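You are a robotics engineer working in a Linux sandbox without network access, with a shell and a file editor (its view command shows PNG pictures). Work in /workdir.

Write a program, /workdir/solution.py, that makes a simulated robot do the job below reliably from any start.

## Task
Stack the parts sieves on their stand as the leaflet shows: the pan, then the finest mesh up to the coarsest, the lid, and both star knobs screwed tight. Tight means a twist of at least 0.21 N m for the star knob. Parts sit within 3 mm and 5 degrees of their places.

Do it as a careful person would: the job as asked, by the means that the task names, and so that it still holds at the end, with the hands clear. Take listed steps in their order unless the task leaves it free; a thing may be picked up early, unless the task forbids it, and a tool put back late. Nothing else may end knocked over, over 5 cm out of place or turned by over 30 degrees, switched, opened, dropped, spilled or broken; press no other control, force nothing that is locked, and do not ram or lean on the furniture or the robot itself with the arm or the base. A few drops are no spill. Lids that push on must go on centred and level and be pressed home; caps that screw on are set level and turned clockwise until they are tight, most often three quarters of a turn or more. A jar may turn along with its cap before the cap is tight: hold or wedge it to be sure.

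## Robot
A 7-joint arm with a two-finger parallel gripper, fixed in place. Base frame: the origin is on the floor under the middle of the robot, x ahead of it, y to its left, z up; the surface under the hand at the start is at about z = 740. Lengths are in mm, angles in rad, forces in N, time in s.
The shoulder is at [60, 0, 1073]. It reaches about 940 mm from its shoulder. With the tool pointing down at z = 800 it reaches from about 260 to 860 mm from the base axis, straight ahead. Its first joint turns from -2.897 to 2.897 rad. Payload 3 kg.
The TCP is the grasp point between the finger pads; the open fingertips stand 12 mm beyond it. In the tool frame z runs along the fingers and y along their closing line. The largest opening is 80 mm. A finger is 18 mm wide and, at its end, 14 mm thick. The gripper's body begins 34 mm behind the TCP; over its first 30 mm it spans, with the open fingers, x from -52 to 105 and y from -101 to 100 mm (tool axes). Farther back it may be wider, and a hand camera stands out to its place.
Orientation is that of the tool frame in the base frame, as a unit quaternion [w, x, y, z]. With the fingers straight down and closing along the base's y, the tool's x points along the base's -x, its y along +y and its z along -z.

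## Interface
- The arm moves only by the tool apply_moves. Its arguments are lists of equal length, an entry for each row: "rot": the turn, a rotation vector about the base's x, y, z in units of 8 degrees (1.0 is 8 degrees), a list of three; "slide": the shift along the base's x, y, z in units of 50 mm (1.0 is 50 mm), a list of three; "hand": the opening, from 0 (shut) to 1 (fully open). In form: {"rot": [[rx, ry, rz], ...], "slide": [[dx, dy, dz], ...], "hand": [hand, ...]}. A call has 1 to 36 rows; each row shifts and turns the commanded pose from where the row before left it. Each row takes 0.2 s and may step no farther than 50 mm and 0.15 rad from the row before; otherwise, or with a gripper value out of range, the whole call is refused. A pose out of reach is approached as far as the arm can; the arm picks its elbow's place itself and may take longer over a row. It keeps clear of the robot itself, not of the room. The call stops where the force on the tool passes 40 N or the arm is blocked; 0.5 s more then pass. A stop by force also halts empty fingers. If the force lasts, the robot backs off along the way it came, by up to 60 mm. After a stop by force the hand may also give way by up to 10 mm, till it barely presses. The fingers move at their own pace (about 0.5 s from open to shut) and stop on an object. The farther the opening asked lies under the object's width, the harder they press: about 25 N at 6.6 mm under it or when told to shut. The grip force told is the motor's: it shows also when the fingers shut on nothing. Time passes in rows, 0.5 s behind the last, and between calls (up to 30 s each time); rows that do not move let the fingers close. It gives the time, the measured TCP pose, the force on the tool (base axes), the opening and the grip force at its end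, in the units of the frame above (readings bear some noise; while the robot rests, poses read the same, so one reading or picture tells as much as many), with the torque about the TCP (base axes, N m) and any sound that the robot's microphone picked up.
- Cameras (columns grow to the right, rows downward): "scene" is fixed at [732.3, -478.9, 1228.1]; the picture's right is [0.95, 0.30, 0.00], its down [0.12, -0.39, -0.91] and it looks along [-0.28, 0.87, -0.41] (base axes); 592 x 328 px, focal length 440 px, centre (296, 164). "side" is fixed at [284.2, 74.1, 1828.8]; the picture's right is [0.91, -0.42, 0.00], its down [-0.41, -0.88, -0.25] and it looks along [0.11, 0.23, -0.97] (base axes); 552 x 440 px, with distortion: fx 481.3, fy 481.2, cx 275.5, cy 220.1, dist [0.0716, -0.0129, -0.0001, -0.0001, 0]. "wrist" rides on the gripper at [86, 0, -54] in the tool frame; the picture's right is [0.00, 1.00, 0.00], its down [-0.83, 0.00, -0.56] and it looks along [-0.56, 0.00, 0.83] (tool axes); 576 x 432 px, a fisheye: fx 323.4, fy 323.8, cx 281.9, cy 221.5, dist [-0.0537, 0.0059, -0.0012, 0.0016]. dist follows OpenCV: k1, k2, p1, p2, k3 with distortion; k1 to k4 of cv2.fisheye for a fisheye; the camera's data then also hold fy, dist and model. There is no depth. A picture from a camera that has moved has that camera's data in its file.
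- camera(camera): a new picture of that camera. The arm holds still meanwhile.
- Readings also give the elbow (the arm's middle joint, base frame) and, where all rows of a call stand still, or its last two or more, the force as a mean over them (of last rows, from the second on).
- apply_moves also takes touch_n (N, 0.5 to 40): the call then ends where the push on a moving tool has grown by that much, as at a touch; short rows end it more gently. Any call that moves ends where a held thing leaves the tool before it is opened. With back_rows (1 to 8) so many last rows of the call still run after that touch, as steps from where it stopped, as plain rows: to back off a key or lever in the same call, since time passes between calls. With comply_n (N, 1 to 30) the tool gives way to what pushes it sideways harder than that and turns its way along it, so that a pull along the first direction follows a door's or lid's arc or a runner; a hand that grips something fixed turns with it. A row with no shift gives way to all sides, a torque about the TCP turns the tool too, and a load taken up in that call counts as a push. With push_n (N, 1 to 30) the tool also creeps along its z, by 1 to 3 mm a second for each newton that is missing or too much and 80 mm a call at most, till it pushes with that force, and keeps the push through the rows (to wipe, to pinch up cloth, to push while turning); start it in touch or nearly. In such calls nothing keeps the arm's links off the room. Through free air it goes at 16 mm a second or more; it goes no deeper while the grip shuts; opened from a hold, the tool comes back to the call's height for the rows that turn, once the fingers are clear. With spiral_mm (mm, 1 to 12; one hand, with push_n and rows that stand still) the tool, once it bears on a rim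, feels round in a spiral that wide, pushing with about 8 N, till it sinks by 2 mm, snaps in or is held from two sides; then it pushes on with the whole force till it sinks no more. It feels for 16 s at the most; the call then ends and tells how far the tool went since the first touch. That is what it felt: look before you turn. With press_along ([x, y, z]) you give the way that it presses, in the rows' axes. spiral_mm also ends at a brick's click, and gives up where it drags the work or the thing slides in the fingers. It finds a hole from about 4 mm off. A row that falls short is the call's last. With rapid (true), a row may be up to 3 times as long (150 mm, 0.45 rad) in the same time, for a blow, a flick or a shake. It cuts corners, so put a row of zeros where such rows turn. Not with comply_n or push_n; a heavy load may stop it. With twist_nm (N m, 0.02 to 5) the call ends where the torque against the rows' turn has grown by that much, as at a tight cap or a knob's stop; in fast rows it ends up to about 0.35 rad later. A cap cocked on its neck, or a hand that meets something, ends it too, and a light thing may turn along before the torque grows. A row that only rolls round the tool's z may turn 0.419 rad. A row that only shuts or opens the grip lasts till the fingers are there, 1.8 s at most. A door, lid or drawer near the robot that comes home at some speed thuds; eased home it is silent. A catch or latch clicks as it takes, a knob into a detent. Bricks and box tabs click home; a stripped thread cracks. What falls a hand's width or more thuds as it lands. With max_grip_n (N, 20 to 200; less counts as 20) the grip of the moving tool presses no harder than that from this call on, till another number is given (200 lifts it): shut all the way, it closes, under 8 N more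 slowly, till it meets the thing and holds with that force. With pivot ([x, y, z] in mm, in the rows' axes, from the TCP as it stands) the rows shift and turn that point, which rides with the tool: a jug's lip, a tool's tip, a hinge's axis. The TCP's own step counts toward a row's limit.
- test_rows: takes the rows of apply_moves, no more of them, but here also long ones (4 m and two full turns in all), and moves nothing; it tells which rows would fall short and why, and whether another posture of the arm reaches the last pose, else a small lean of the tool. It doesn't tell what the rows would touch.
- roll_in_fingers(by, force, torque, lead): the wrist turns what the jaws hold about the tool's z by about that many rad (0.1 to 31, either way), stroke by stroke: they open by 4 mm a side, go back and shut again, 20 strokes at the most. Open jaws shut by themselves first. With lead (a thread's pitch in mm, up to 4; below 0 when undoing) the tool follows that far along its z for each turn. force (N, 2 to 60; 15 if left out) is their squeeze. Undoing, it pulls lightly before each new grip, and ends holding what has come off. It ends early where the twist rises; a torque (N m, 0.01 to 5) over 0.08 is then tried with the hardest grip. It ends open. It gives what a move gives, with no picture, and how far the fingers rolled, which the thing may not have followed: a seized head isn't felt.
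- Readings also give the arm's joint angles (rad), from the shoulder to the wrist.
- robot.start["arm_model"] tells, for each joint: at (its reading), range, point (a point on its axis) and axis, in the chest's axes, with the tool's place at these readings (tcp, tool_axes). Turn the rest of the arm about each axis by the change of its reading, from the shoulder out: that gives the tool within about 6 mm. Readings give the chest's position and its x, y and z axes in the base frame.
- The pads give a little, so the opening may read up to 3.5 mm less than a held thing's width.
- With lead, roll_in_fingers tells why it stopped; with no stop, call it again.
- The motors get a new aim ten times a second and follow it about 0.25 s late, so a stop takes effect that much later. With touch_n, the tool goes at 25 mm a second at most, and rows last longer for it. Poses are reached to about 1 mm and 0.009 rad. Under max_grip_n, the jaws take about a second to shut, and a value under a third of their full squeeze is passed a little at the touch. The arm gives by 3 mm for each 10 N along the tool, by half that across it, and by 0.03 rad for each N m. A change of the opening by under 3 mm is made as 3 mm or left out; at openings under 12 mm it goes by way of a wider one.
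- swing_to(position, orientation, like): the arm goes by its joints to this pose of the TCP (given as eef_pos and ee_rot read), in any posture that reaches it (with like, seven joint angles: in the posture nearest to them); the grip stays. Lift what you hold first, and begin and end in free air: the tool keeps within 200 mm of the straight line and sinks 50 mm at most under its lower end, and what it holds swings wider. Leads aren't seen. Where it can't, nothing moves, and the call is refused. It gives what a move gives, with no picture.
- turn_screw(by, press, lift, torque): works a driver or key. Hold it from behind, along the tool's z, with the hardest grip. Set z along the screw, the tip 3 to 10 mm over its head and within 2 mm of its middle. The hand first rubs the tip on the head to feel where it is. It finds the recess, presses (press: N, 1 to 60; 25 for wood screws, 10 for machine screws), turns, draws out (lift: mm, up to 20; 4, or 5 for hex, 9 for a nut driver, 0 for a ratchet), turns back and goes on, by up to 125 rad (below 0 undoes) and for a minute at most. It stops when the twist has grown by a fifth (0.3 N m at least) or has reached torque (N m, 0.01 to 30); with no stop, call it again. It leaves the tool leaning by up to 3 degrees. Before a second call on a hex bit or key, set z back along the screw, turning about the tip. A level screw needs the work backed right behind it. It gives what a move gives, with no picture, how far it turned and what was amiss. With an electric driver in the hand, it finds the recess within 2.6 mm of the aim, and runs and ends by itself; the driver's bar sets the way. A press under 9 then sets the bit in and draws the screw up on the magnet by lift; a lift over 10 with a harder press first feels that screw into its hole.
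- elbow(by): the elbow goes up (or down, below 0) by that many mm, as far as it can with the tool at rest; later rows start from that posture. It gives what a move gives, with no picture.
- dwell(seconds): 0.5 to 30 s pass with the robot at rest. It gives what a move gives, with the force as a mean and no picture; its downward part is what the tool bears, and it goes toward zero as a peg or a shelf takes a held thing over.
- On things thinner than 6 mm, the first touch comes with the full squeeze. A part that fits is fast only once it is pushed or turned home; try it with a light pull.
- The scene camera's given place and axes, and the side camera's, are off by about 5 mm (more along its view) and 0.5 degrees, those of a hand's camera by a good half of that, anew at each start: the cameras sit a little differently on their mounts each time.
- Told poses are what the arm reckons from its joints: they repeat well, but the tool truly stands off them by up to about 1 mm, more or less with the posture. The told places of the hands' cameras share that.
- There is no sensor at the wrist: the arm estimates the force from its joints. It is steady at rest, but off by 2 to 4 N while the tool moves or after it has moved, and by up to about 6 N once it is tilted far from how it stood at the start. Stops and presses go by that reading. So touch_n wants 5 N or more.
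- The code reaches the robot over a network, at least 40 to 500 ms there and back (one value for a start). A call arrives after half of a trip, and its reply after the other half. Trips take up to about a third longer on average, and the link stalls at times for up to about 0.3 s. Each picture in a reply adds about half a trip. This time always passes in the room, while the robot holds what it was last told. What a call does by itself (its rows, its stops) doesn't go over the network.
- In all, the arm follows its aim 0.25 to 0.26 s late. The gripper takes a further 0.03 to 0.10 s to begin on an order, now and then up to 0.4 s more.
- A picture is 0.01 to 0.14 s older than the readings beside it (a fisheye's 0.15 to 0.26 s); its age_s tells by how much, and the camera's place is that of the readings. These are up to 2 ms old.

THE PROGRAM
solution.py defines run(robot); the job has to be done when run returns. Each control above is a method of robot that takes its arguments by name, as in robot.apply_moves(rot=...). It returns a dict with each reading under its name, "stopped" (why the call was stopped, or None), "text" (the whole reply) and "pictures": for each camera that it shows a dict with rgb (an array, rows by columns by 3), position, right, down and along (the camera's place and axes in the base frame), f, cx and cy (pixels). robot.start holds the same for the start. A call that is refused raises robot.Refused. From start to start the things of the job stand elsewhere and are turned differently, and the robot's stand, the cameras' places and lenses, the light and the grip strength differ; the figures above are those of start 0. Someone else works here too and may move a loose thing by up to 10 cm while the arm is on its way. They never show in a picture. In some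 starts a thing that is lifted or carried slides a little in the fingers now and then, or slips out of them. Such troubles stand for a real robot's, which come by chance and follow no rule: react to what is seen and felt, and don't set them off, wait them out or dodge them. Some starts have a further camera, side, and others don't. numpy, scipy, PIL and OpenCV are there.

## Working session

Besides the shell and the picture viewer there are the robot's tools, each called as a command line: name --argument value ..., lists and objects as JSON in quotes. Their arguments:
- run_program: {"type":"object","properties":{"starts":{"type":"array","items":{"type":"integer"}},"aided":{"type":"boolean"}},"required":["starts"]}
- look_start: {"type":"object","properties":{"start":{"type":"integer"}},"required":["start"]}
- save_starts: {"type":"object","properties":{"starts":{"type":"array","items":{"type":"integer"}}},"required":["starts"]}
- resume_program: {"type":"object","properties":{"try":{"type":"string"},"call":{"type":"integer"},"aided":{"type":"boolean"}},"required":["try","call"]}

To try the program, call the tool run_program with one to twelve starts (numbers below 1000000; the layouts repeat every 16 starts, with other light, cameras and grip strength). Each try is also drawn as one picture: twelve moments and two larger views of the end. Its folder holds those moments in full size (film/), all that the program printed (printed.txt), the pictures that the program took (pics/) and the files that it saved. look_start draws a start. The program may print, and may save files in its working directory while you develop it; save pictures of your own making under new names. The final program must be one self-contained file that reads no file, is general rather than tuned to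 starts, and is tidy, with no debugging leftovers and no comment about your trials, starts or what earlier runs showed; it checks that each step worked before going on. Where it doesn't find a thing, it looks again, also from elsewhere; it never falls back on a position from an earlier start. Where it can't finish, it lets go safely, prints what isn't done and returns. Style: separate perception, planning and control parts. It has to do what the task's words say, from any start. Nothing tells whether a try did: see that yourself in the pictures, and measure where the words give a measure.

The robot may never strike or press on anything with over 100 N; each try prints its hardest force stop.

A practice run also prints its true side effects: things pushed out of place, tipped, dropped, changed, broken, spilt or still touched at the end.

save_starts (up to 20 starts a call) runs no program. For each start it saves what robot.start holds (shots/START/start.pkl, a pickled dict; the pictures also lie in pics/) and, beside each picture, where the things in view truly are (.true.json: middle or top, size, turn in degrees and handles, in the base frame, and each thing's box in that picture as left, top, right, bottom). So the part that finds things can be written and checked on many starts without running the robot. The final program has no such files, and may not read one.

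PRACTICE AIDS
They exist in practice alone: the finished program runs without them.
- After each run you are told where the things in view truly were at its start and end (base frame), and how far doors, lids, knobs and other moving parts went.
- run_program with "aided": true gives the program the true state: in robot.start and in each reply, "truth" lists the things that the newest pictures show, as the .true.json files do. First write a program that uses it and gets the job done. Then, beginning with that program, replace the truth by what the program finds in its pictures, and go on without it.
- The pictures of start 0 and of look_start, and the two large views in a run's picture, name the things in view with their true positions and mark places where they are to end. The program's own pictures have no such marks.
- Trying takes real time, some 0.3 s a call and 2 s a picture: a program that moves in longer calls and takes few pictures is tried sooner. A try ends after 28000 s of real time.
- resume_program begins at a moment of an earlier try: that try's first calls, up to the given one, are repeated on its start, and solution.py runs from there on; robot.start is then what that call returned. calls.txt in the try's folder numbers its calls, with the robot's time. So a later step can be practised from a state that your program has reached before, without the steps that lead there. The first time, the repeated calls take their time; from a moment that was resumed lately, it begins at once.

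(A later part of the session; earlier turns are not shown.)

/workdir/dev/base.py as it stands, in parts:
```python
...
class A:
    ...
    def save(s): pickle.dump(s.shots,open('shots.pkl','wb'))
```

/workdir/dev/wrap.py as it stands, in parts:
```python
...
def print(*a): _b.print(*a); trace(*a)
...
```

run_program --starts '[20000,20001,20002,20003,20004,20005,20006,20007,20008,20009,20010,20011]'

```text
start 20000: the program ran to its end; ended at 627 s after 446 calls; force stops 0; side effects: none; picture: runs/041_start20000/film.png
truly, at the start (base frame, mm): grey catch pan middle [504.0, 171.0, 759.0], turned -83.0 degrees; yellow fine sieve middle [102.0, 611.0, 759.0], turned -41.0 degrees; green medium sieve middle [688.0, 231.0, 759.0], turned 24.0 degrees; red coarse sieve middle [228.0, 487.0, 759.0], turned 122.0 degrees; blue sieve lid middle [283.0, 665.0, 761.0], turned -53.0 degrees; star knob middle [453.0, 554.0, 749.0], turned 59.0 degrees; star knob middle [671.0, 97.0, 749.0], turned 30.0 degrees; sieve stand middle [435.0, 407.0, 825.0], turned -45.0 degrees
truly, at the end (base frame, mm): grey catch pan middle [435.0, 407.0, 773.0], turned -4.0 degrees; yellow fine sieve middle [435.0, 407.0, 805.0], turned -56.0 degrees; green medium sieve middle [435.0, 406.0, 837.0], turned 68.0 degrees; red coarse sieve middle [435.0, 406.0, 869.0], turned 126.0 degrees; blue sieve lid middle [435.0, 406.0, 903.0], turned -45.0 degrees; star knob middle [381.0, 462.0, 910.0], turned 7.0 degrees; star knob middle [489.0, 352.0, 910.0], turned 167.0 degrees; sieve stand middle [435.0, 407.0, 825.0], turned -45.0 degrees; leaflet middle [703.0, 588.0, 873.0], turned -30.0 degrees
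Setback: stopped in row 7: the held thing left the tool; the commanded pose is now the measured one.
Setback: the first knob has to be taken another way.
Setback: the second knob is not in the fingers as it should be.
Done. The knobs took 0.53 and 0.51 N m.

start 20001: the program ran to its end; ended at 679 s after 398 calls; force stops 0; side effects: none; picture: runs/041_start20001/film.png
truly, at the start (base frame, mm): grey catch pan middle [699.0, 253.0, 759.0], turned 146.0 degrees; yellow fine sieve middle [81.0, 692.0, 759.0], turned -40.0 degrees; green medium sieve middle [584.0, 140.0, 759.0], turned -167.0 degrees; red coarse sieve middle [236.0, 489.0, 759.0], turned 29.0 degrees; blue sieve lid middle [330.0, 660.0, 761.0], turned -43.0 degrees; star knob middle [615.0, 373.0, 749.0], turned -15.0 degrees; star knob middle [546.0, 444.0, 749.0], turned 165.0 degrees
truly, at the end (base frame, mm): grey catch pan middle [435.0, 408.0, 773.0], turned 179.0 degrees; yellow fine sieve middle [436.0, 408.0, 805.0], turned -55.0 degrees; green medium sieve middle [436.0, 408.0, 837.0], turned -102.0 degrees; red coarse sieve middle [436.0, 407.0, 869.0], turned 32.0 degrees; blue sieve lid middle [435.0, 407.0, 903.0], turned -46.0 degrees; star knob middle [489.0, 352.0, 910.0], turned 10.0 degrees; star knob middle [381.0, 462.0, 910.0], turned 72.0 degrees; sieve stand middle [435.0, 407.0, 825.0], turned -46.0 degrees; leaflet middle [719.0, 534.0, 873.0], turned -52.0 degrees
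Setback: the fingers missed the pan.
Done. The knobs took 0.28 and 0.27 N m.

start 20002: the program ran to its end; ended at 513 s after 363 calls; force stops 0; side effects: none; picture: runs/041_start20002/film.png
truly, at the start (base frame, mm): grey catch pan middle [586.0, 81.0, 759.0], turned 138.0 degrees; yellow fine sieve middle [152.0, 616.0, 759.0], turned 10.0 degrees; green medium sieve middle [755.0, 22.0, 759.0], turned -94.0 degrees; red coarse sieve middle [281.0, 436.0, 759.0], turned 30.0 degrees; blue sieve lid middle [407.0, 620.0, 761.0], turned -32.0 degrees; star knob middle [643.0, 177.0, 749.0], turned 30.0 degrees; star knob middle [419.0, 226.0, 749.0], turned -59.0 degrees; sieve stand middle [506.0, 336.0, 825.0], turned -45.0 degrees
truly, at the end (base frame, mm): grey catch pan middle [505.0, 339.0, 773.0], turned -157.0 degrees; yellow fine sieve middle [505.0, 338.0, 805.0], turned -6.0 degrees; green medium sieve middle [505.0, 337.0, 837.0], turned -21.0 degrees; red coarse sieve middle [505.0, 337.0, 869.0], turned 44.0 degrees; blue sieve lid middle [505.0, 338.0, 903.0], turned -45.0 degrees; star knob middle [559.0, 284.0, 910.0], turned 57.0 degrees; star knob middle [450.0, 393.0, 910.0], turned -5.0 degrees; sieve stand middle [504.0, 339.0, 825.0], turned -45.0 degrees; leaflet middle [808.0, 444.0, 873.0], turned -64.0 degrees
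Done. The knobs took 0.52 and 0.37 N m.

start 20003: the program ran to its end; ended at 580 s after 357 calls; force stops 0; side effects: none; picture: runs/041_start20003/film.png
truly, at the start (base frame, mm): grey catch pan middle [557.0, -117.0, 759.0], turned -97.0 degrees; yellow fine sieve middle [553.0, 517.0, 759.0], turned 10.0 degrees; green medium sieve middle [576.0, -346.0, 759.0], turned -126.0 degrees; red coarse sieve middle [560.0, 304.0, 759.0], turned 4.0 degrees; blue sieve lid middle [709.0, 294.0, 761.0], turned -88.0 degrees; star knob middle [756.0, -143.0, 749.0], turned -73.0 degrees; star knob middle [793.0, 104.0, 749.0], turned -61.0 degrees; sieve stand middle [645.0, 80.0, 825.0], turned -90.0 degrees
truly, at the end (base frame, mm): grey catch pan middle [645.0, 81.0, 773.0], turned -47.0 degrees; yellow fine sieve middle [645.0, 81.0, 805.0], turned -1.0 degrees; green medium sieve middle [645.0, 80.0, 837.0], turned -66.0 degrees; red coarse sieve middle [645.0, 81.0, 869.0], turned 3.0 degrees; blue sieve lid middle [645.0, 80.0, 903.0], turned -90.0 degrees; star knob middle [645.0, 3.0, 910.0], turned -44.0 degrees; star knob middle [645.0, 157.0, 910.0], turned 12.0 degrees; sieve stand middle [645.0, 80.0, 825.0], turned -90.0 degrees; leaflet middle [945.0, 43.0, 873.0], turned -94.0 degrees
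Done. The knobs took 0.45 and 0.41 N m.

start 20004: the program ran to its end; ended at 560 s after 373 calls; force stops 0; side effects: none; picture: runs/041_start20004/film.png
truly, at the start (base frame, mm): grey catch pan middle [537.0, 157.0, 759.0], turned -75.0 degrees; yellow fine sieve middle [86.0, 590.0, 759.0], turned 161.0 degrees; green medium sieve middle [795.0, 147.0, 759.0], turned 139.0 degrees; red coarse sieve middle [216.0, 490.0, 759.0], turned -32.0 degrees; blue sieve lid middle [355.0, 710.0, 761.0], turned -108.0 degrees; star knob middle [698.0, 308.0, 749.0], turned 159.0 degrees; star knob middle [612.0, 296.0, 749.0], turned -96.0 degrees; sieve stand middle [470.0, 371.0, 825.0], turned -45.0 degrees
truly, at the end (base frame, mm): grey catch pan middle [468.0, 371.0, 773.0], turned -30.0 degrees; yellow fine sieve middle [468.0, 371.0, 805.0], turned 147.0 degrees; green medium sieve middle [469.0, 371.0, 837.0], turned -157.0 degrees; red coarse sieve middle [468.0, 371.0, 869.0], turned -27.0 degrees; blue sieve lid middle [468.0, 371.0, 903.0], turned 135.0 degrees; star knob middle [523.0, 317.0, 910.0], turned 122.0 degrees; star knob middle [414.0, 425.0, 910.0], turned 4.0 degrees; sieve stand middle [468.0, 371.0, 825.0], turned -45.0 degrees; leaflet middle [678.0, 569.0, 873.0], turned -45.0 degrees
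Done. The knobs took 0.43 and 0.39 N m.

start 20005: the program ran to its end; ended at 509 s after 349 calls; force stops 0; side effects: none; picture: runs/041_start20005/film.png
truly, at the start (base frame, mm): grey catch pan middle [865.0, 70.0, 759.0], turned 79.0 degrees; yellow fine sieve middle [163.0, 545.0, 759.0], turned -52.0 degrees; green medium sieve middle [705.0, -40.0, 759.0], turned 107.0 degrees; red coarse sieve middle [366.0, 262.0, 759.0], turned -50.0 degrees; blue sieve lid middle [411.0, 583.0, 761.0], turned -45.0 degrees; star knob middle [679.0, 178.0, 749.0], turned 8.0 degrees; star knob middle [532.0, 124.0, 749.0], turned 169.0 degrees; sieve stand middle [505.0, 336.0, 825.0], turned -45.0 degrees
truly, at the end (base frame, mm): grey catch pan middle [505.0, 336.0, 773.0], turned 123.0 degrees; yellow fine sieve middle [505.0, 336.0, 805.0], turned -69.0 degrees; green medium sieve middle [505.0, 336.0, 837.0], turned -179.0 degrees; red coarse sieve middle [505.0, 336.0, 869.0], turned 14.0 degrees; blue sieve lid middle [506.0, 336.0, 903.0], turned -46.0 degrees; star knob middle [559.0, 281.0, 910.0], turned -1.0 degrees; star knob middle [451.0, 391.0, 910.0], turned -117.0 degrees; sieve stand middle [505.0, 336.0, 825.0], turned -46.0 degrees; leaflet middle [769.0, 424.0, 873.0], turned -44.0 degrees
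Done. The knobs took 0.37 and 0.40 N m.

start 20006: the program ran to its end; ended at 592 s after 356 calls; force stops 0; side effects: none; picture: runs/041_start20006/film.png
truly, at the start (base frame, mm): grey catch pan middle [664.0, 242.0, 759.0], turned -140.0 degrees; yellow fine sieve middle [128.0, 585.0, 759.0], turned 158.0 degrees; green medium sieve middle [869.0, 108.0, 759.0], turned -3.0 degrees; red coarse sieve middle [221.0, 429.0, 759.0], turned -21.0 degrees; blue sieve lid middle [417.0, 607.0, 761.0], turned -42.0 degrees; star knob middle [734.0, 333.0, 749.0], turned -51.0 degrees; star knob middle [555.0, 103.0, 749.0], turned -138.0 degrees; sieve stand middle [505.0, 336.0, 825.0], turned -45.0 degrees
truly, at the end (base frame, mm): grey catch pan middle [504.0, 335.0, 773.0], turned -126.0 degrees; yellow fine sieve middle [504.0, 335.0, 805.0], turned 144.0 degrees; green medium sieve middle [505.0, 335.0, 837.0], turned 31.0 degrees; red coarse sieve middle [505.0, 335.0, 869.0], turned -17.0 degrees; blue sieve lid middle [505.0, 334.0, 903.0], turned -45.0 degrees; star knob middle [559.0, 280.0, 910.0], turned -64.0 degrees; star knob middle [450.0, 390.0, 910.0], turned -60.0 degrees; sieve stand middle [504.0, 335.0, 825.0], turned -45.0 degrees; leaflet middle [719.0, 568.0, 873.0], turned -48.0 degrees
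Done. The knobs took 0.43 and 0.34 N m.

start 20007: the program ran to its end; ended at 670 s after 385 calls; force stops 0; side effects: none; picture: runs/041_start20007/film.png
truly, at the start (base frame, mm): grey catch pan middle [535.0, -215.0, 759.0], turned -82.0 degrees; yellow fine sieve middle [542.0, 409.0, 759.0], turned 44.0 degrees; green medium sieve middle [713.0, -368.0, 759.0], turned -57.0 degrees; red coarse sieve middle [566.0, 198.0, 759.0], turned 16.0 degrees; blue sieve lid middle [773.0, 199.0, 761.0], turned -94.0 degrees; star knob middle [496.0, 16.0, 749.0], turned 62.0 degrees; star knob middle [594.0, -367.0, 749.0], turned 8.0 degrees; sieve stand middle [645.0, -20.0, 825.0], turned -90.0 degrees
truly, at the end (base frame, mm): grey catch pan middle [645.0, -20.0, 773.0], turned -34.0 degrees; yellow fine sieve middle [645.0, -20.0, 805.0], turned 34.0 degrees; green medium sieve middle [645.0, -20.0, 837.0], turned 1.0 degrees; red coarse sieve middle [644.0, -19.0, 869.0], turned 11.0 degrees; blue sieve lid middle [644.0, -19.0, 903.0], turned -91.0 degrees; star knob middle [646.0, 58.0, 910.0], turned 145.0 degrees; star knob middle [643.0, -96.0, 910.0], turned 23.0 degrees; sieve stand middle [645.0, -19.0, 825.0], turned -91.0 degrees; leaflet middle [967.0, -79.0, 873.0], turned -90.0 degrees
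Setback: the fingers missed the second knob.
Done. The knobs took 0.41 and 0.51 N m.

start 20008: the program ran to its end; ended at 630 s after 370 calls; force stops 0; side effects: none; picture: runs/041_start20008/film.png
truly, at the start (base frame, mm): grey catch pan middle [359.0, 232.0, 759.0], turned 15.0 degrees; yellow fine sieve middle [-106.0, 692.0, 759.0], turned 178.0 degrees; green medium sieve middle [577.0, 85.0, 759.0], turned 106.0 degrees; red coarse sieve middle [31.0, 569.0, 759.0], turned -57.0 degrees; blue sieve lid middle [130.0, 794.0, 761.0], turned 70.0 degrees; star knob middle [413.0, 441.0, 749.0], turned -147.0 degrees; star knob middle [491.0, 370.0, 749.0], turned 77.0 degrees; sieve stand middle [258.0, 442.0, 825.0], turned -45.0 degrees; leaflet middle [486.0, 614.0, 873.0], turned -49.0 degrees
truly, at the end (base frame, mm): grey catch pan middle [258.0, 443.0, 773.0], turned 135.0 degrees; yellow fine sieve middle [258.0, 443.0, 805.0], turned 153.0 degrees; green medium sieve middle [259.0, 443.0, 837.0], turned 170.0 degrees; red coarse sieve middle [259.0, 443.0, 869.0], turned -73.0 degrees; blue sieve lid middle [258.0, 442.0, 903.0], turned 135.0 degrees; star knob middle [203.0, 496.0, 910.0], turned -30.0 degrees; star knob middle [312.0, 387.0, 910.0], turned 85.0 degrees; sieve stand middle [257.0, 442.0, 825.0], turned -45.0 degrees; leaflet middle [486.0, 614.0, 873.0], turned -49.0 degrees
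Done. The knobs took 0.35 and 0.55 N m.

start 20009: the program ran to its end; ended at 552 s after 355 calls; force stops 0; side effects: none; picture: runs/041_start20009/film.png
truly, at the start (base frame, mm): grey catch pan middle [625.0, 210.0, 759.0], turned -52.0 degrees; yellow fine sieve middle [201.0, 660.0, 759.0], turned 156.0 degrees; green medium sieve middle [778.0, 128.0, 759.0], turned -65.0 degrees; red coarse sieve middle [347.0, 510.0, 759.0], turned 40.0 degrees; blue sieve lid middle [396.0, 817.0, 761.0], turned 148.0 degrees; star knob middle [741.0, 408.0, 749.0], turned 155.0 degrees; star knob middle [494.0, 276.0, 749.0], turned 145.0 degrees; sieve stand middle [541.0, 442.0, 825.0], turned -45.0 degrees
truly, at the end (base frame, mm): grey catch pan middle [541.0, 442.0, 773.0], turned -7.0 degrees; yellow fine sieve middle [540.0, 442.0, 805.0], turned 161.0 degrees; green medium sieve middle [540.0, 442.0, 837.0], turned -1.0 degrees; red coarse sieve middle [540.0, 443.0, 869.0], turned 55.0 degrees; blue sieve lid middle [540.0, 442.0, 903.0], turned 135.0 degrees; star knob middle [595.0, 387.0, 910.0], turned 130.0 degrees; star knob middle [487.0, 496.0, 910.0], turned -176.0 degrees; sieve stand middle [541.0, 442.0, 825.0], turned -45.0 degrees; leaflet middle [799.0, 623.0, 873.0], turned -51.0 degrees
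Done. The knobs took 0.42 and 0.38 N m.

start 20010: the program ran to its end; ended at 601 s after 388 calls; force stops 0; side effects: none; picture: runs/041_start20010/film.png
truly, at the start (base frame, mm): grey catch pan middle [551.0, 40.0, 759.0], turned 36.0 degrees; yellow fine sieve middle [119.0, 506.0, 759.0], turned 11.0 degrees; green medium sieve middle [775.0, 47.0, 759.0], turned -49.0 degrees; red coarse sieve middle [268.0, 340.0, 759.0], turned 27.0 degrees; blue sieve lid middle [424.0, 610.0, 761.0], turned -165.0 degrees; star knob middle [556.0, 304.0, 749.0], turned -39.0 degrees; star knob middle [642.0, -51.0, 749.0], turned 179.0 degrees; sieve stand middle [470.0, 230.0, 825.0], turned -45.0 degrees
truly, at the end (base frame, mm): grey catch pan middle [471.0, 233.0, 773.0], turned 98.0 degrees; yellow fine sieve middle [471.0, 232.0, 805.0], turned -8.0 degrees; green medium sieve middle [472.0, 232.0, 837.0], turned 23.0 degrees; red coarse sieve middle [472.0, 231.0, 869.0], turned 89.0 degrees; blue sieve lid middle [472.0, 232.0, 903.0], turned 132.0 degrees; star knob middle [420.0, 290.0, 910.0], turned -8.0 degrees; star knob middle [523.0, 176.0, 910.0], turned 164.0 degrees; sieve stand middle [472.0, 233.0, 825.0], turned -48.0 degrees; leaflet middle [731.0, 419.0, 873.0], turned -35.0 degrees
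Setback: the second knob has to be taken another way.
Done. The knobs took 0.34 and 0.44 N m.

start 20011: the program ran to its end; ended at 603 s after 360 calls; force stops 0; side effects: none; picture: runs/041_start20011/film.png
truly, at the start (base frame, mm): grey catch pan middle [517.0, 240.0, 759.0], turned -38.0 degrees; yellow fine sieve middle [33.0, 660.0, 759.0], turned 132.0 degrees; green medium sieve middle [681.0, 133.0, 759.0], turned -178.0 degrees; red coarse sieve middle [196.0, 530.0, 759.0], turned 24.0 degrees; blue sieve lid middle [288.0, 668.0, 761.0], turned -52.0 degrees; star knob middle [665.0, 294.0, 749.0], turned -156.0 degrees; star knob middle [568.0, 423.0, 749.0], turned -148.0 degrees
truly, at the end (base frame, mm): grey catch pan middle [401.0, 441.0, 773.0], turned 5.0 degrees; yellow fine sieve middle [401.0, 442.0, 805.0], turned 116.0 degrees; green medium sieve middle [400.0, 443.0, 837.0], turned -114.0 degrees; red coarse sieve middle [400.0, 443.0, 869.0], turned 27.0 degrees; blue sieve lid middle [401.0, 442.0, 903.0], turned -45.0 degrees; star knob middle [455.0, 386.0, 910.0], turned -169.0 degrees; star knob middle [347.0, 496.0, 910.0], turned -53.0 degrees; sieve stand middle [401.0, 441.0, 825.0], turned -45.0 degrees; leaflet middle [630.0, 631.0, 873.0], turned -55.0 degrees
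Done. The knobs took 0.39 and 0.52 N m.
```

```bash
cd /workdir && cmp solution.py tmp/final_4.py && echo same && wc -l solution.py && ls runs | tail -15 && python3 -c "import ast;ast.parse(open('solution.py').read());print('ok')"
```

```text
same
1445 solution.py
039_start7002
039_start7023
040_start109
041_start20000
041_start20001
041_start20002
041_start20003
041_start20004
041_start20005
041_start20006
041_start20007
041_start20008
041_start20009
041_start20010
041_start20011
ok
```

```bash
cd /workdir && sed -n 1,140p solution.py
```

```text
"""Stack the pan and the sieves on their stand, put the lid on and screw both star knobs tight.

Perception fits models of the parts to the wrist camera's pictures, planning chooses grasps and routes
that keep the hand clear, and control moves the arm. The job at the end checks every step before the next.
Lengths are in mm and angles in rad; poses are 4 x 4 matrices in the base frame.
"""
import contextlib
import itertools
from collections import namedtuple

import cv2
import numpy as np
from numpy import radians
from numpy.linalg import inv, norm
from scipy import ndimage
from scipy.spatial.transform import Rotation

# ======================================================================================================
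# Geometry: poses, and the shapes of the parts and the hand
# ======================================================================================================

TABLE = 740.0
SHOULDER = np.array([60.0, 0.0, 1073.0])
UP = np.array([0.0, 0.0, 1.0])


def frame(position=(0, 0, 0), rotvec=(0, 0, 0)):
    pose = np.eye(4)
    pose[:3, :3] = Rotation.from_rotvec(rotvec).as_matrix()
    pose[:3, 3] = position
    return pose


def upright(position, yaw=0.0):
    return frame(position, yaw * UP)


def place(pose, points):
    return np.asarray(points, float) @ pose[:3, :3].T + pose[:3, 3]


def nudged(pose, shift=(0, 0, 0), rotvec=(0, 0, 0), about=None):
    """The pose turned about a point (its own origin by default) and shifted, both in base axes."""
    about = pose[:3, 3] if about is None else np.asarray(about, float)
    return frame(about + shift, rotvec) @ frame(-about) @ pose


def turn_between(first, second):
    """The rotation vector, in base axes, that takes one pose's axes to the other's."""
    return Rotation.from_matrix(second[:3, :3] @ first[:3, :3].T).as_rotvec()


def swing(start, end):
    """The smallest rotation vector that takes one direction to another."""
    axis = np.cross(start, end)
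    return axis / (norm(axis) + 1e-12) * np.arctan2(norm(axis), np.dot(start, end))


def tilt(pose):
    return np.arccos(np.clip(pose[2, 2], -1, 1))


def heading(vector):
    return np.arctan2(vector[1], vector[0])


def level(angle):
    return np.array([np.cos(angle), np.sin(angle), 0.0])


def wrap(angle, period=2 * np.pi):
    return (angle + period / 2) % period - period / 2


def steps(low, high, spacing, least=2):
    return np.linspace(low, high, max(least, int(np.ceil((high - low) / spacing)) + 1))


class Solid:
    """A cylinder (size: its radius) or a box (size: two half sides) along z, with bores given as (x, radius)."""

    def __init__(self, colour, size, low, high, at=(0, 0), bores=()):
        self.colour, self.low, self.high = colour, low, high
        self.round = np.isscalar(size)
        self.half = np.ones(2) * size
        self.at = np.array(at, float)
        self.bores = [(self.at + (x, 0), radius) for x, radius in bores]

    def hit(self, origin, rays):
        """How far each unit ray runs before it meets the solid; infinite where it misses."""
        def slab(axis, low, high):
            ends = (np.array([[low], [high]]) - origin[axis]) / (rays[:, axis] + 1e-12)
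            return ends.min(0), ends.max(0)

        def tube(centre, radius):
            start, flat = origin[:2] - centre, (rays[:, :2] ** 2).sum(1) + 1e-12
            middle = -rays[:, :2] @ start / flat
            square = middle ** 2 - (start @ start - radius ** 2) / flat
            half = np.where(square > 0, np.sqrt(np.abs(square)), -np.inf)
            return middle - half, middle + half

        spans = [slab(2, self.low, self.high)]
        if self.round:
            spans.append(tube(self.at, self.half[0]))
        else:
            spans += [slab(i, self.at[i] - self.half[i], self.at[i] + self.half[i]) for i in (0, 1)]
        enter, leave = np.max([s[0] for s in spans], 0), np.min([s[1] for s in spans], 0)
        for bore in self.bores:
            first, last = tube(*bore)
            enter = np.where((first < enter) & (enter < last), last, enter)
        return np.where((enter > 0) & (enter < leave), enter, np.inf)

    def distance(self, points):
        """How far the points are from the solid; below zero inside it."""
        x, y, z = np.moveaxis(points - (*self.at, 0), -1, 0)
        if self.round:
            across = np.hypot(x, y) - self.half[0]
        else:
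            across = np.maximum(np.abs(x) - self.half[0], np.abs(y) - self.half[1])
        for centre, radius in self.bores:
            across = np.maximum(across, radius - norm(points[..., :2] - centre, axis=-1))
        return np.maximum(across, np.maximum(self.low - z, z - self.high))

    def corners(self):
        return self.at + self.half * np.array([(1, 1), (-1, 1), (-1, -1), (1, -1)])

    def section(self, spacing):
        """Points round the cross-section, with their tangents, as rows of x, y, dx, dy."""
        rows = []
        for centre, radius in self.bores + [(self.at, self.half[0])] * self.round:
            angle = steps(0, 2 * np.pi, spacing / radius, least=9)[1:]
            cos, sin = np.cos(angle), np.sin(angle)
            rows.append(np.c_[centre + radius * np.c_[cos, sin], -sin, cos])
        if not self.round:
            for start, end in zip(self.corners(), np.roll(self.corners(), 1, 0)):
                along = (end - start) / norm(end - start)
                marks = steps(0, norm(end - start), spacing, least=3)[1:-1, None]
                rows.append(np.c_[start + marks * along, np.ones_like(marks) * along])
        return np.vstack(rows)
```

run_program --starts '[20012,20013,20014,20015]' --aided false

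```text
start 20012: the program ran to its end; ended at 528 s after 365 calls; force stops 0; side effects: none; picture: runs/042_start20012/film.png
truly, at the start (base frame, mm): grey catch pan middle [653.0, -256.0, 759.0], turned 0.0 degrees; yellow fine sieve middle [600.0, 375.0, 759.0], turned 19.0 degrees; green medium sieve middle [549.0, -461.0, 759.0], turned -164.0 degrees; red coarse sieve middle [543.0, 105.0, 759.0], turned -176.0 degrees; blue sieve lid middle [743.0, 215.0, 761.0], turned -90.0 degrees; star knob middle [768.0, -246.0, 749.0], turned 127.0 degrees; star knob middle [657.0, -346.0, 749.0], turned 171.0 degrees; sieve stand middle [645.0, -70.0, 825.0], turned -90.0 degrees
truly, at the end (base frame, mm): grey catch pan middle [645.0, -68.0, 773.0], turned 29.0 degrees; yellow fine sieve middle [646.0, -69.0, 805.0], turned 9.0 degrees; green medium sieve middle [646.0, -69.0, 837.0], turned -85.0 degrees; red coarse sieve middle [646.0, -69.0, 869.0], turned -157.0 degrees; blue sieve lid middle [646.0, -69.0, 903.0], turned -91.0 degrees; star knob middle [645.0, -145.0, 910.0], turned 128.0 degrees; star knob middle [646.0, 9.0, 910.0], turned -114.0 degrees; sieve stand middle [646.0, -68.0, 825.0], turned -90.0 degrees; leaflet middle [941.0, -172.0, 873.0], turned -90.0 degrees
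Done. The knobs took 0.55 and 0.50 N m.

start 20013: the program ran to its end; ended at 557 s after 376 calls; force stops 0; side effects: none; picture: runs/042_start20013/film.png
truly, at the start (base frame, mm): grey catch pan middle [597.0, 191.0, 759.0], turned -92.0 degrees; yellow fine sieve middle [124.0, 589.0, 759.0], turned -12.0 degrees; green medium sieve middle [769.0, 111.0, 759.0], turned -165.0 degrees; red coarse sieve middle [241.0, 494.0, 759.0], turned 43.0 degrees; blue sieve lid middle [355.0, 703.0, 761.0], turned -35.0 degrees; star knob middle [321.0, 298.0, 749.0], turned -10.0 degrees; star knob middle [670.0, 307.0, 749.0], turned 106.0 degrees
truly, at the end (base frame, mm): grey catch pan middle [434.0, 407.0, 773.0], turned -48.0 degrees; yellow fine sieve middle [435.0, 407.0, 805.0], turned -27.0 degrees; green medium sieve middle [436.0, 407.0, 837.0], turned -101.0 degrees; red coarse sieve middle [435.0, 407.0, 869.0], turned 49.0 degrees; blue sieve lid middle [435.0, 407.0, 903.0], turned -45.0 degrees; star knob middle [381.0, 461.0, 910.0], turned 71.0 degrees; star knob middle [489.0, 352.0, 910.0], turned 131.0 degrees; sieve stand middle [435.0, 407.0, 825.0], turned -45.0 degrees; leaflet middle [715.0, 552.0, 873.0], turned -41.0 degrees
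Setback: the fingers missed the first knob.
Done. The knobs took 0.40 and 0.30 N m.

start 20014: the program ran to its end; ended at 513 s after 356 calls; force stops 0; side effects: none; picture: runs/042_start20014/film.png
truly, at the start (base frame, mm): grey catch pan middle [485.0, 238.0, 759.0], turned 27.0 degrees; yellow fine sieve middle [53.0, 791.0, 759.0], turned -11.0 degrees; green medium sieve middle [723.0, 195.0, 759.0], turned 51.0 degrees; red coarse sieve middle [143.0, 633.0, 759.0], turned -87.0 degrees; blue sieve lid middle [297.0, 731.0, 761.0], turned -32.0 degrees; star knob middle [667.0, 458.0, 749.0], turned 41.0 degrees; star knob middle [572.0, 398.0, 749.0], turned -12.0 degrees; sieve stand middle [435.0, 477.0, 825.0], turned -45.0 degrees; leaflet middle [599.0, 718.0, 873.0], turned -45.0 degrees
truly, at the end (base frame, mm): grey catch pan middle [434.0, 474.0, 773.0], turned 71.0 degrees; yellow fine sieve middle [434.0, 475.0, 805.0], turned -37.0 degrees; green medium sieve middle [434.0, 476.0, 837.0], turned 115.0 degrees; red coarse sieve middle [433.0, 476.0, 869.0], turned -104.0 degrees; blue sieve lid middle [433.0, 476.0, 903.0], turned -46.0 degrees; star knob middle [487.0, 419.0, 910.0], turned 8.0 degrees; star knob middle [381.0, 530.0, 910.0], turned -57.0 degrees; sieve stand middle [434.0, 475.0, 825.0], turned -46.0 degrees; leaflet middle [599.0, 718.0, 873.0], turned -45.0 degrees
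Done. The knobs took 0.43 and 0.51 N m.

start 20015: the program ran to its end; ended at 854 s after 480 calls; force stops 0; side effects: none; picture: runs/042_start20015/film.png
truly, at the start (base frame, mm): grey catch pan middle [590.0, 321.0, 759.0], turned 87.0 degrees; yellow fine sieve middle [53.0, 758.0, 759.0], turned 40.0 degrees; green medium sieve middle [671.0, 113.0, 759.0], turned 68.0 degrees; red coarse sieve middle [165.0, 545.0, 759.0], turned -30.0 degrees; blue sieve lid middle [310.0, 670.0, 761.0], turned -158.0 degrees; star knob middle [698.0, 368.0, 749.0], turned 137.0 degrees; star knob middle [825.0, 207.0, 749.0], turned 12.0 degrees; sieve stand middle [435.0, 477.0, 825.0], turned -45.0 degrees
truly, at the end (base frame, mm): grey catch pan middle [434.0, 478.0, 773.0], turned 126.0 degrees; yellow fine sieve middle [434.0, 478.0, 805.0], turned 23.0 degrees; green medium sieve middle [433.0, 478.0, 837.0], turned 133.0 degrees; red coarse sieve middle [433.0, 478.0, 869.0], turned -45.0 degrees; blue sieve lid middle [433.0, 477.0, 903.0], turned 135.0 degrees; star knob middle [379.0, 532.0, 910.0], turned -159.0 degrees; star knob middle [488.0, 423.0, 910.0], turned 16.0 degrees; sieve stand middle [434.0, 477.0, 825.0], turned -45.0 degrees; leaflet middle [601.0, 724.0, 873.0], turned -39.0 degrees
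Setback: stopped in row 5: the held thing left the tool; the commanded pose is now the measured one.
Setback: stopped in row 12: the held thing left the tool; the commanded pose is now the measured one.
Setback: the first knob has to be taken another way.
Done. The knobs took 0.38 and 0.32 N m.
```

View /workdir/runs/042_start20015/film.png

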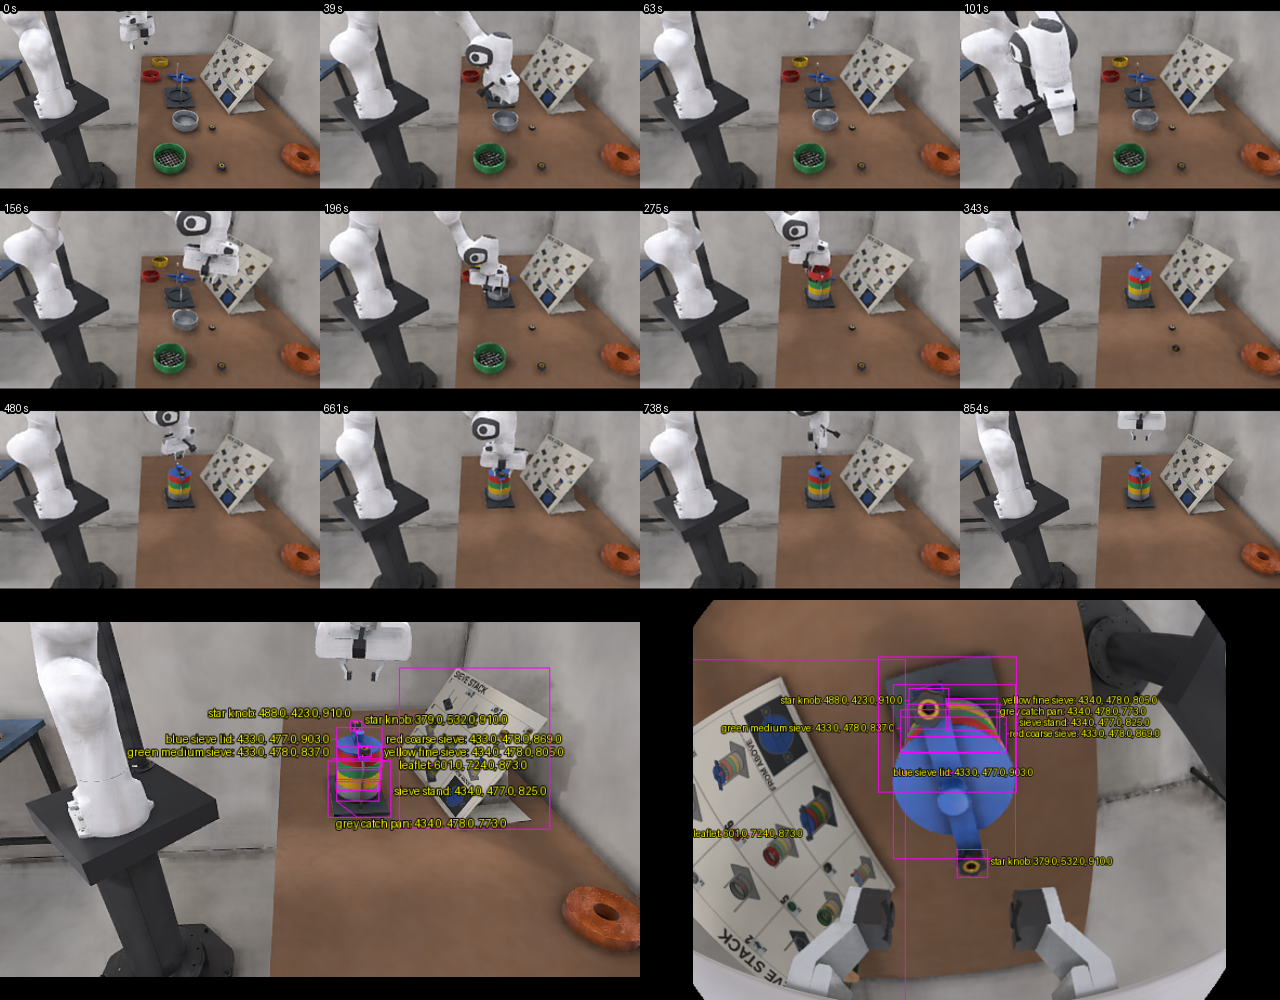

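```bash
cd /workdir && cat runs/042_start20015/printed.txt; ls runs/042_start20015 runs/042_start20015/film; grep -n -i -E "left the tool|thud|click|crack" runs/042_start20015/calls.txt | cut -c1-220 | head; for d in runs/041_start* runs/042_start*; do echo "== $d"; cat $d/printed.txt | cut -c1-160; done
```

```text
Setback: stopped in row 5: the held thing left the tool; the commanded pose is now the measured one.
Setback: stopped in row 12: the held thing left the tool; the commanded pose is now the measured one.
Setback: the first knob has to be taken another way.
Done. The knobs took 0.38 and 0.32 N m.
runs/042_start20015:
calls.txt
film
film.png
pics
printed.txt
solution.py

runs/042_start20015/film:
00_0s.png
01_39s.png
02_63s.png
03_101s.png
04_156s.png
05_196s.png
06_275s.png
07_343s.png
08_480s.png
09_661s.png
10_738s.png
11_854s.png
== runs/041_start20000
Setback: stopped in row 7: the held thing left the tool; the commanded pose is now the measured one.
Setback: the first knob has to be taken another way.
Setback: the second knob is not in the fingers as it should be.
Done. The knobs took 0.53 and 0.51 N m.
== runs/041_start20001
Setback: the fingers missed the pan.
Done. The knobs took 0.28 and 0.27 N m.
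== runs/041_start20002
Done. The knobs took 0.52 and 0.37 N m.
== runs/041_start20003
Done. The knobs took 0.45 and 0.41 N m.
== runs/041_start20004
Done. The knobs took 0.43 and 0.39 N m.
== runs/041_start20005
Done. The knobs took 0.37 and 0.40 N m.
== runs/041_start20006
Done. The knobs took 0.43 and 0.34 N m.
== runs/041_start20007
Setback: the fingers missed the second knob.
Done. The knobs took 0.41 and 0.51 N m.
== runs/041_start20008
Done. The knobs took 0.35 and 0.55 N m.
== runs/041_start20009
Done. The knobs took 0.42 and 0.38 N m.
== runs/041_start20010
Setback: the second knob has to be taken another way.
Done. The knobs took 0.34 and 0.44 N m.
== runs/041_start20011
Done. The knobs took 0.39 and 0.52 N m.
== runs/042_start20012
Done. The knobs took 0.55 and 0.50 N m.
== runs/042_start20013
Setback: the fingers missed the first knob.
Done. The knobs took 0.40 and 0.30 N m.
== runs/042_start20014
Done. The knobs took 0.43 and 0.51 N m.
== runs/042_start20015
Setback: stopped in row 5: the held thing left the tool; the commanded pose is now the measured one.
Setback: stopped in row 12: the held thing left the tool; the commanded pose is now the measured one.
Setback: the first knob has to be taken another way.
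Done. The knobs took 0.38 and 0.32 N m.
```

```bash
cd /workdir && head -3 runs/042_start20015/calls.txt | cut -c1-200; awk 'NR>=20 && NR<=110' runs/042_start20015/calls.txt | cut -c1-110 | paste - - - | cut -c1-260; ls runs/042_start20015/pics | grep png | head -80 | tr '\n' ' '
```

```text
1 0.2 s test_rows
2 3.5 s apply_moves
3 3.9 s camera
20 26.4 s apply_moves	21 26.7 s camera	22 27.3 s test_rows
23 30.5 s apply_moves	24 30.8 s camera	25 33.7 s test_rows
26 39.5 s apply_moves	27 39.8 s camera	28 41.9 s apply_moves
29 44.7 s apply_moves	30 45.9 s apply_moves	31 47.6 s apply_moves
32 47.9 s camera	33 48.9 s test_rows	34 50.8 s apply_moves
35 51.8 s apply_moves	36 52.8 s apply_moves	37 53.8 s apply_moves
38 55.8 s apply_moves	39 56.1 s test_rows	40 59.5 s apply_moves
41 59.8 s camera	42 60.4 s test_rows	43 62.8 s apply_moves
44 63.1 s camera	45 63.6 s test_rows	46 66.0 s apply_moves
47 66.3 s camera	48 68.5 s test_rows	49 71.1 s apply_moves
50 71.3 s camera	51 71.9 s test_rows	52 75.9 s apply_moves
53 76.2 s camera	54 82.2 s test_rows	55 89.8 s apply_moves
56 90.1 s camera	57 90.6 s test_rows	58 94.6 s apply_moves
59 94.9 s camera	60 101.4 s test_rows	61 109.7 s apply_moves
62 111.3 s apply_moves	63 111.6 s camera	64 115.3 s test_rows
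65 121.3 s apply_moves	66 121.6 s camera	67 122.1 s test_rows
68 128.1 s apply_moves	69 128.4 s camera	70 128.9 s test_rows
71 133.7 s apply_moves	72 134.0 s camera	73 134.5 s test_rows
74 138.9 s apply_moves	75 139.2 s camera	76 139.7 s test_rows
77 146.5 s apply_moves	78 146.8 s camera	79 147.4 s test_rows
80 153.0 s apply_moves	81 153.3 s camera	82 156.5 s test_rows
83 161.1 s apply_moves	84 161.3 s camera	85 161.9 s test_rows
86 166.7 s apply_moves	87 167.0 s camera	88 174.0 s test_rows
89 176.0 s apply_moves	90 176.3 s camera	91 178.4 s apply_moves
92 181.2 s apply_moves	93 182.4 s apply_moves	94 184.2 s apply_moves
95 184.5 s camera	96 185.6 s test_rows	97 189.4 s apply_moves
98 189.7 s camera	99 191.2 s apply_moves	100 194.6 s apply_moves
101 194.9 s camera	102 196.4 s apply_moves	103 198.4 s apply_moves
104 198.7 s camera	105 199.5 s test_rows	106 203.9 s apply_moves
107 204.2 s camera	108 206.3 s apply_moves	109 209.1 s apply_moves
110 210.2 s apply_moves		
000_scene.png 000_side.png 000_wrist.png 003_wrist.png 007_wrist.png 010_wrist.png 014_wrist.png 018_wrist.png 021_wrist.png 025_wrist.png 028_wrist.png 033_wrist.png 039_wrist.png 050_wrist.png 054_wrist.png 057_wrist.png 061_wrist.png 065_wrist.png 070_wrist.png 073_wrist.png 080_wrist.png 084_wrist.png 088_wrist.png 091_wrist.png 095_wrist.png 099_wrist.png 102_wrist.png 106_wrist.png 110_wrist.png 114_wrist.png 119_wrist.png 123_wrist.png 126_wrist.png 130_wrist.png 133_wrist.png 139_wrist.png 142_wrist.png 146_wrist.png 149_wrist.png 153_wrist.png 158_wrist.png 162_wrist.png 165_wrist.png 168_wrist.png 172_wrist.png 177_wrist.png 180_wrist.png 184_wrist.png 187_wrist.png 190_wrist.png 196_wrist.png 199_wrist.png 203_wrist.png 206_wrist.png 209_wrist.png 215_wrist.png 224_wrist.png 227_wrist.png 231_wrist.png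 234_wrist.png 237_wrist.png 241_wrist.png 246_wrist.png 257_wrist.png 260_wrist.png 263_wrist.png 267_wrist.png 270_wrist.png 273_wrist.png 279_wrist.png 282_wrist.png 290_wrist.png 293_wrist.png 298_wrist.png 301_wrist.png 309_wrist.png 312_wrist.png 356_wrist.png 400_wrist.png 446_wrist.png 
```

```bash
cd /workdir && python3 - <<'E'
from PIL import Image, ImageDraw
import glob,os
d='runs/042_start20015/pics/'
names=['028','033','039','050','054','057','061','065','070','073','080','084','088','091','095','099','102','106','110','114','119','123','126','130']
W,H=256,192
im=Image.new('RGB',(W*6,H*4))
for i,n in enumerate(names):
    p=Image.open(d+n+'_wrist.png').resize((W,H)); ImageDraw.Draw(p).text((4,4),n,fill=(255,255,0)); im.paste(p,(i%6*W,i//6*H))
im.save('tmp/sheet_20015.png')
E
```

```text
(no output)
```

View /workdir/tmp/sheet_20015.png

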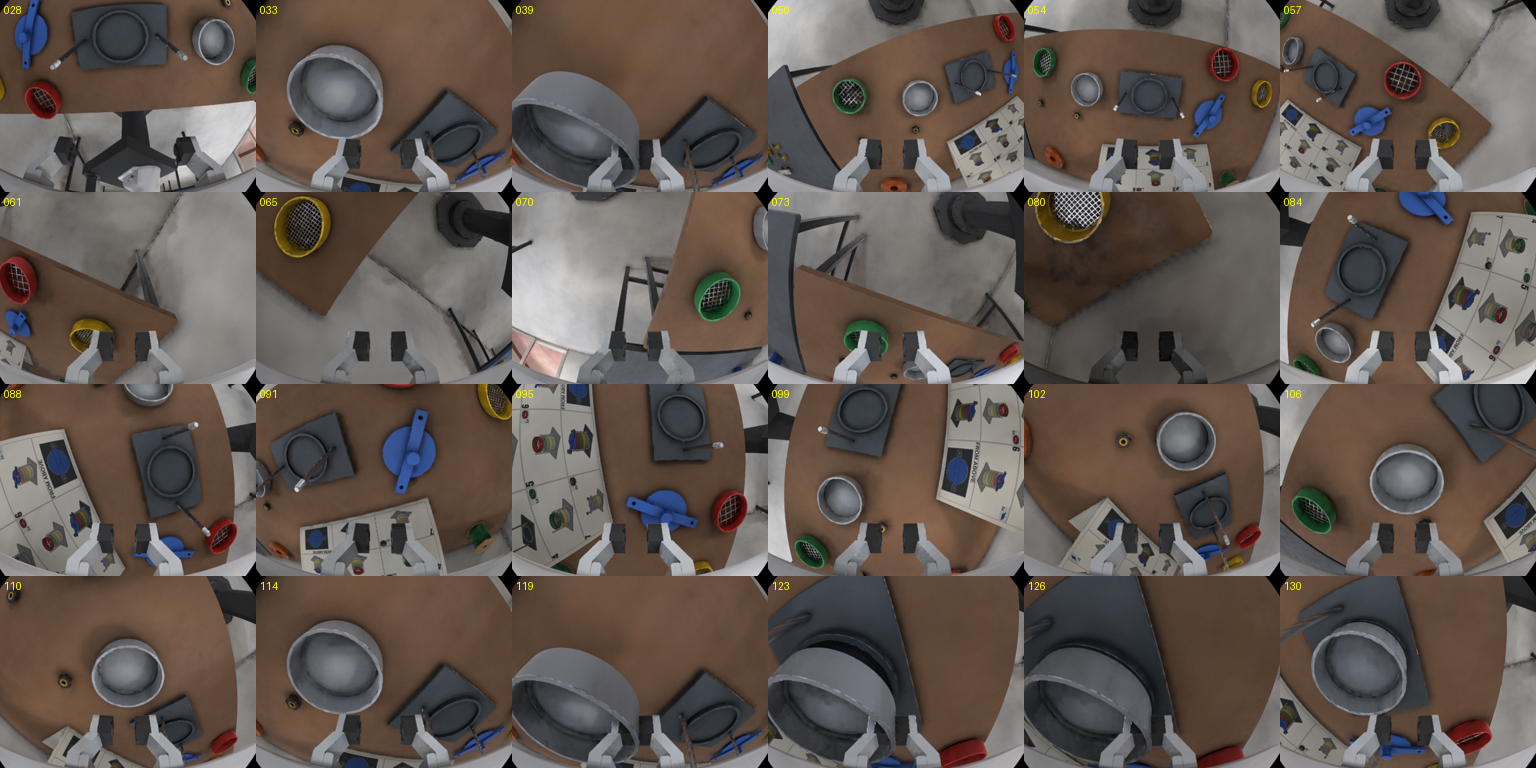

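```bash
cd /workdir && python3 - <<'E'
from PIL import Image, ImageDraw
d='runs/042_start20015/pics/'
names=['215','224','227','231','234','237','241','246','257','260','263','267','270','273','279','282','290','293']
W,H=256,192
im=Image.new('RGB',(W*6,H*3))
for i,n in enumerate(names):
    p=Image.open(d+n+'_wrist.png').resize((W,H)); ImageDraw.Draw(p).text((4,4),n,fill=(255,255,0)); im.paste(p,(i%6*W,i//6*H))
im.save('tmp/sheet_20015b.png')
E
cmp solution.py tmp/final_4.py && cmp solution.py runs/042_start20015/solution.py && echo same
```

```text
same
```

View /workdir/tmp/sheet_20015b.png

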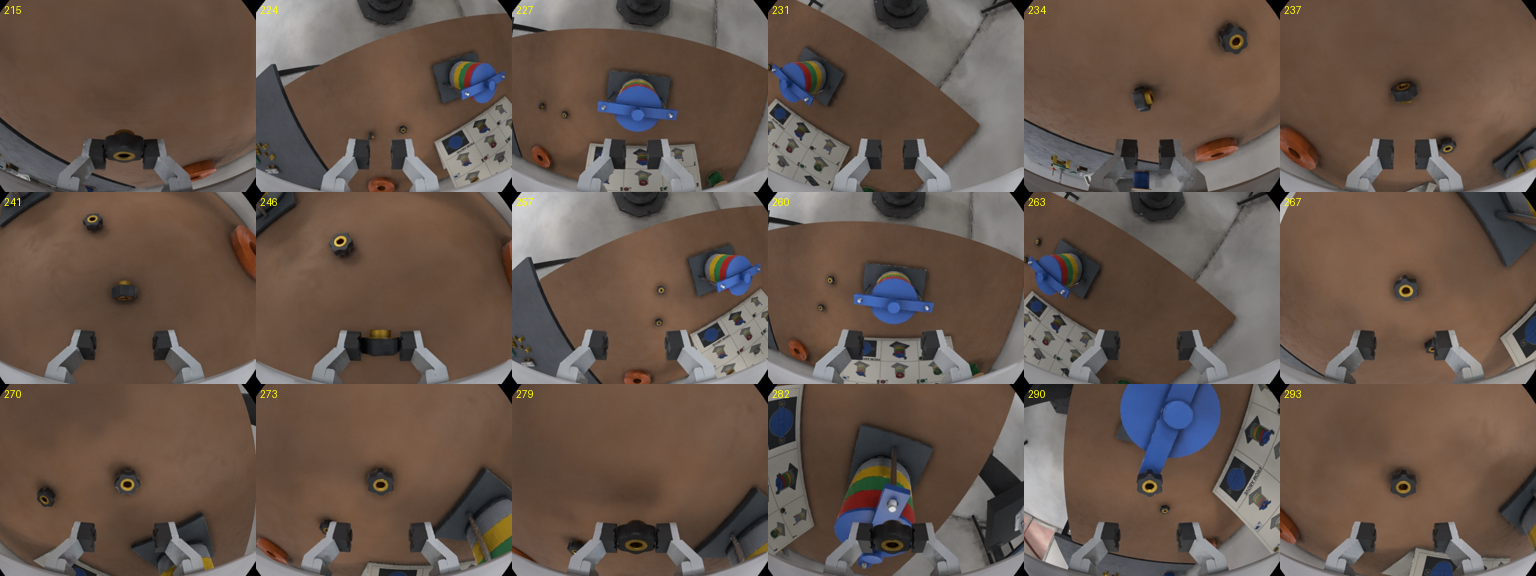

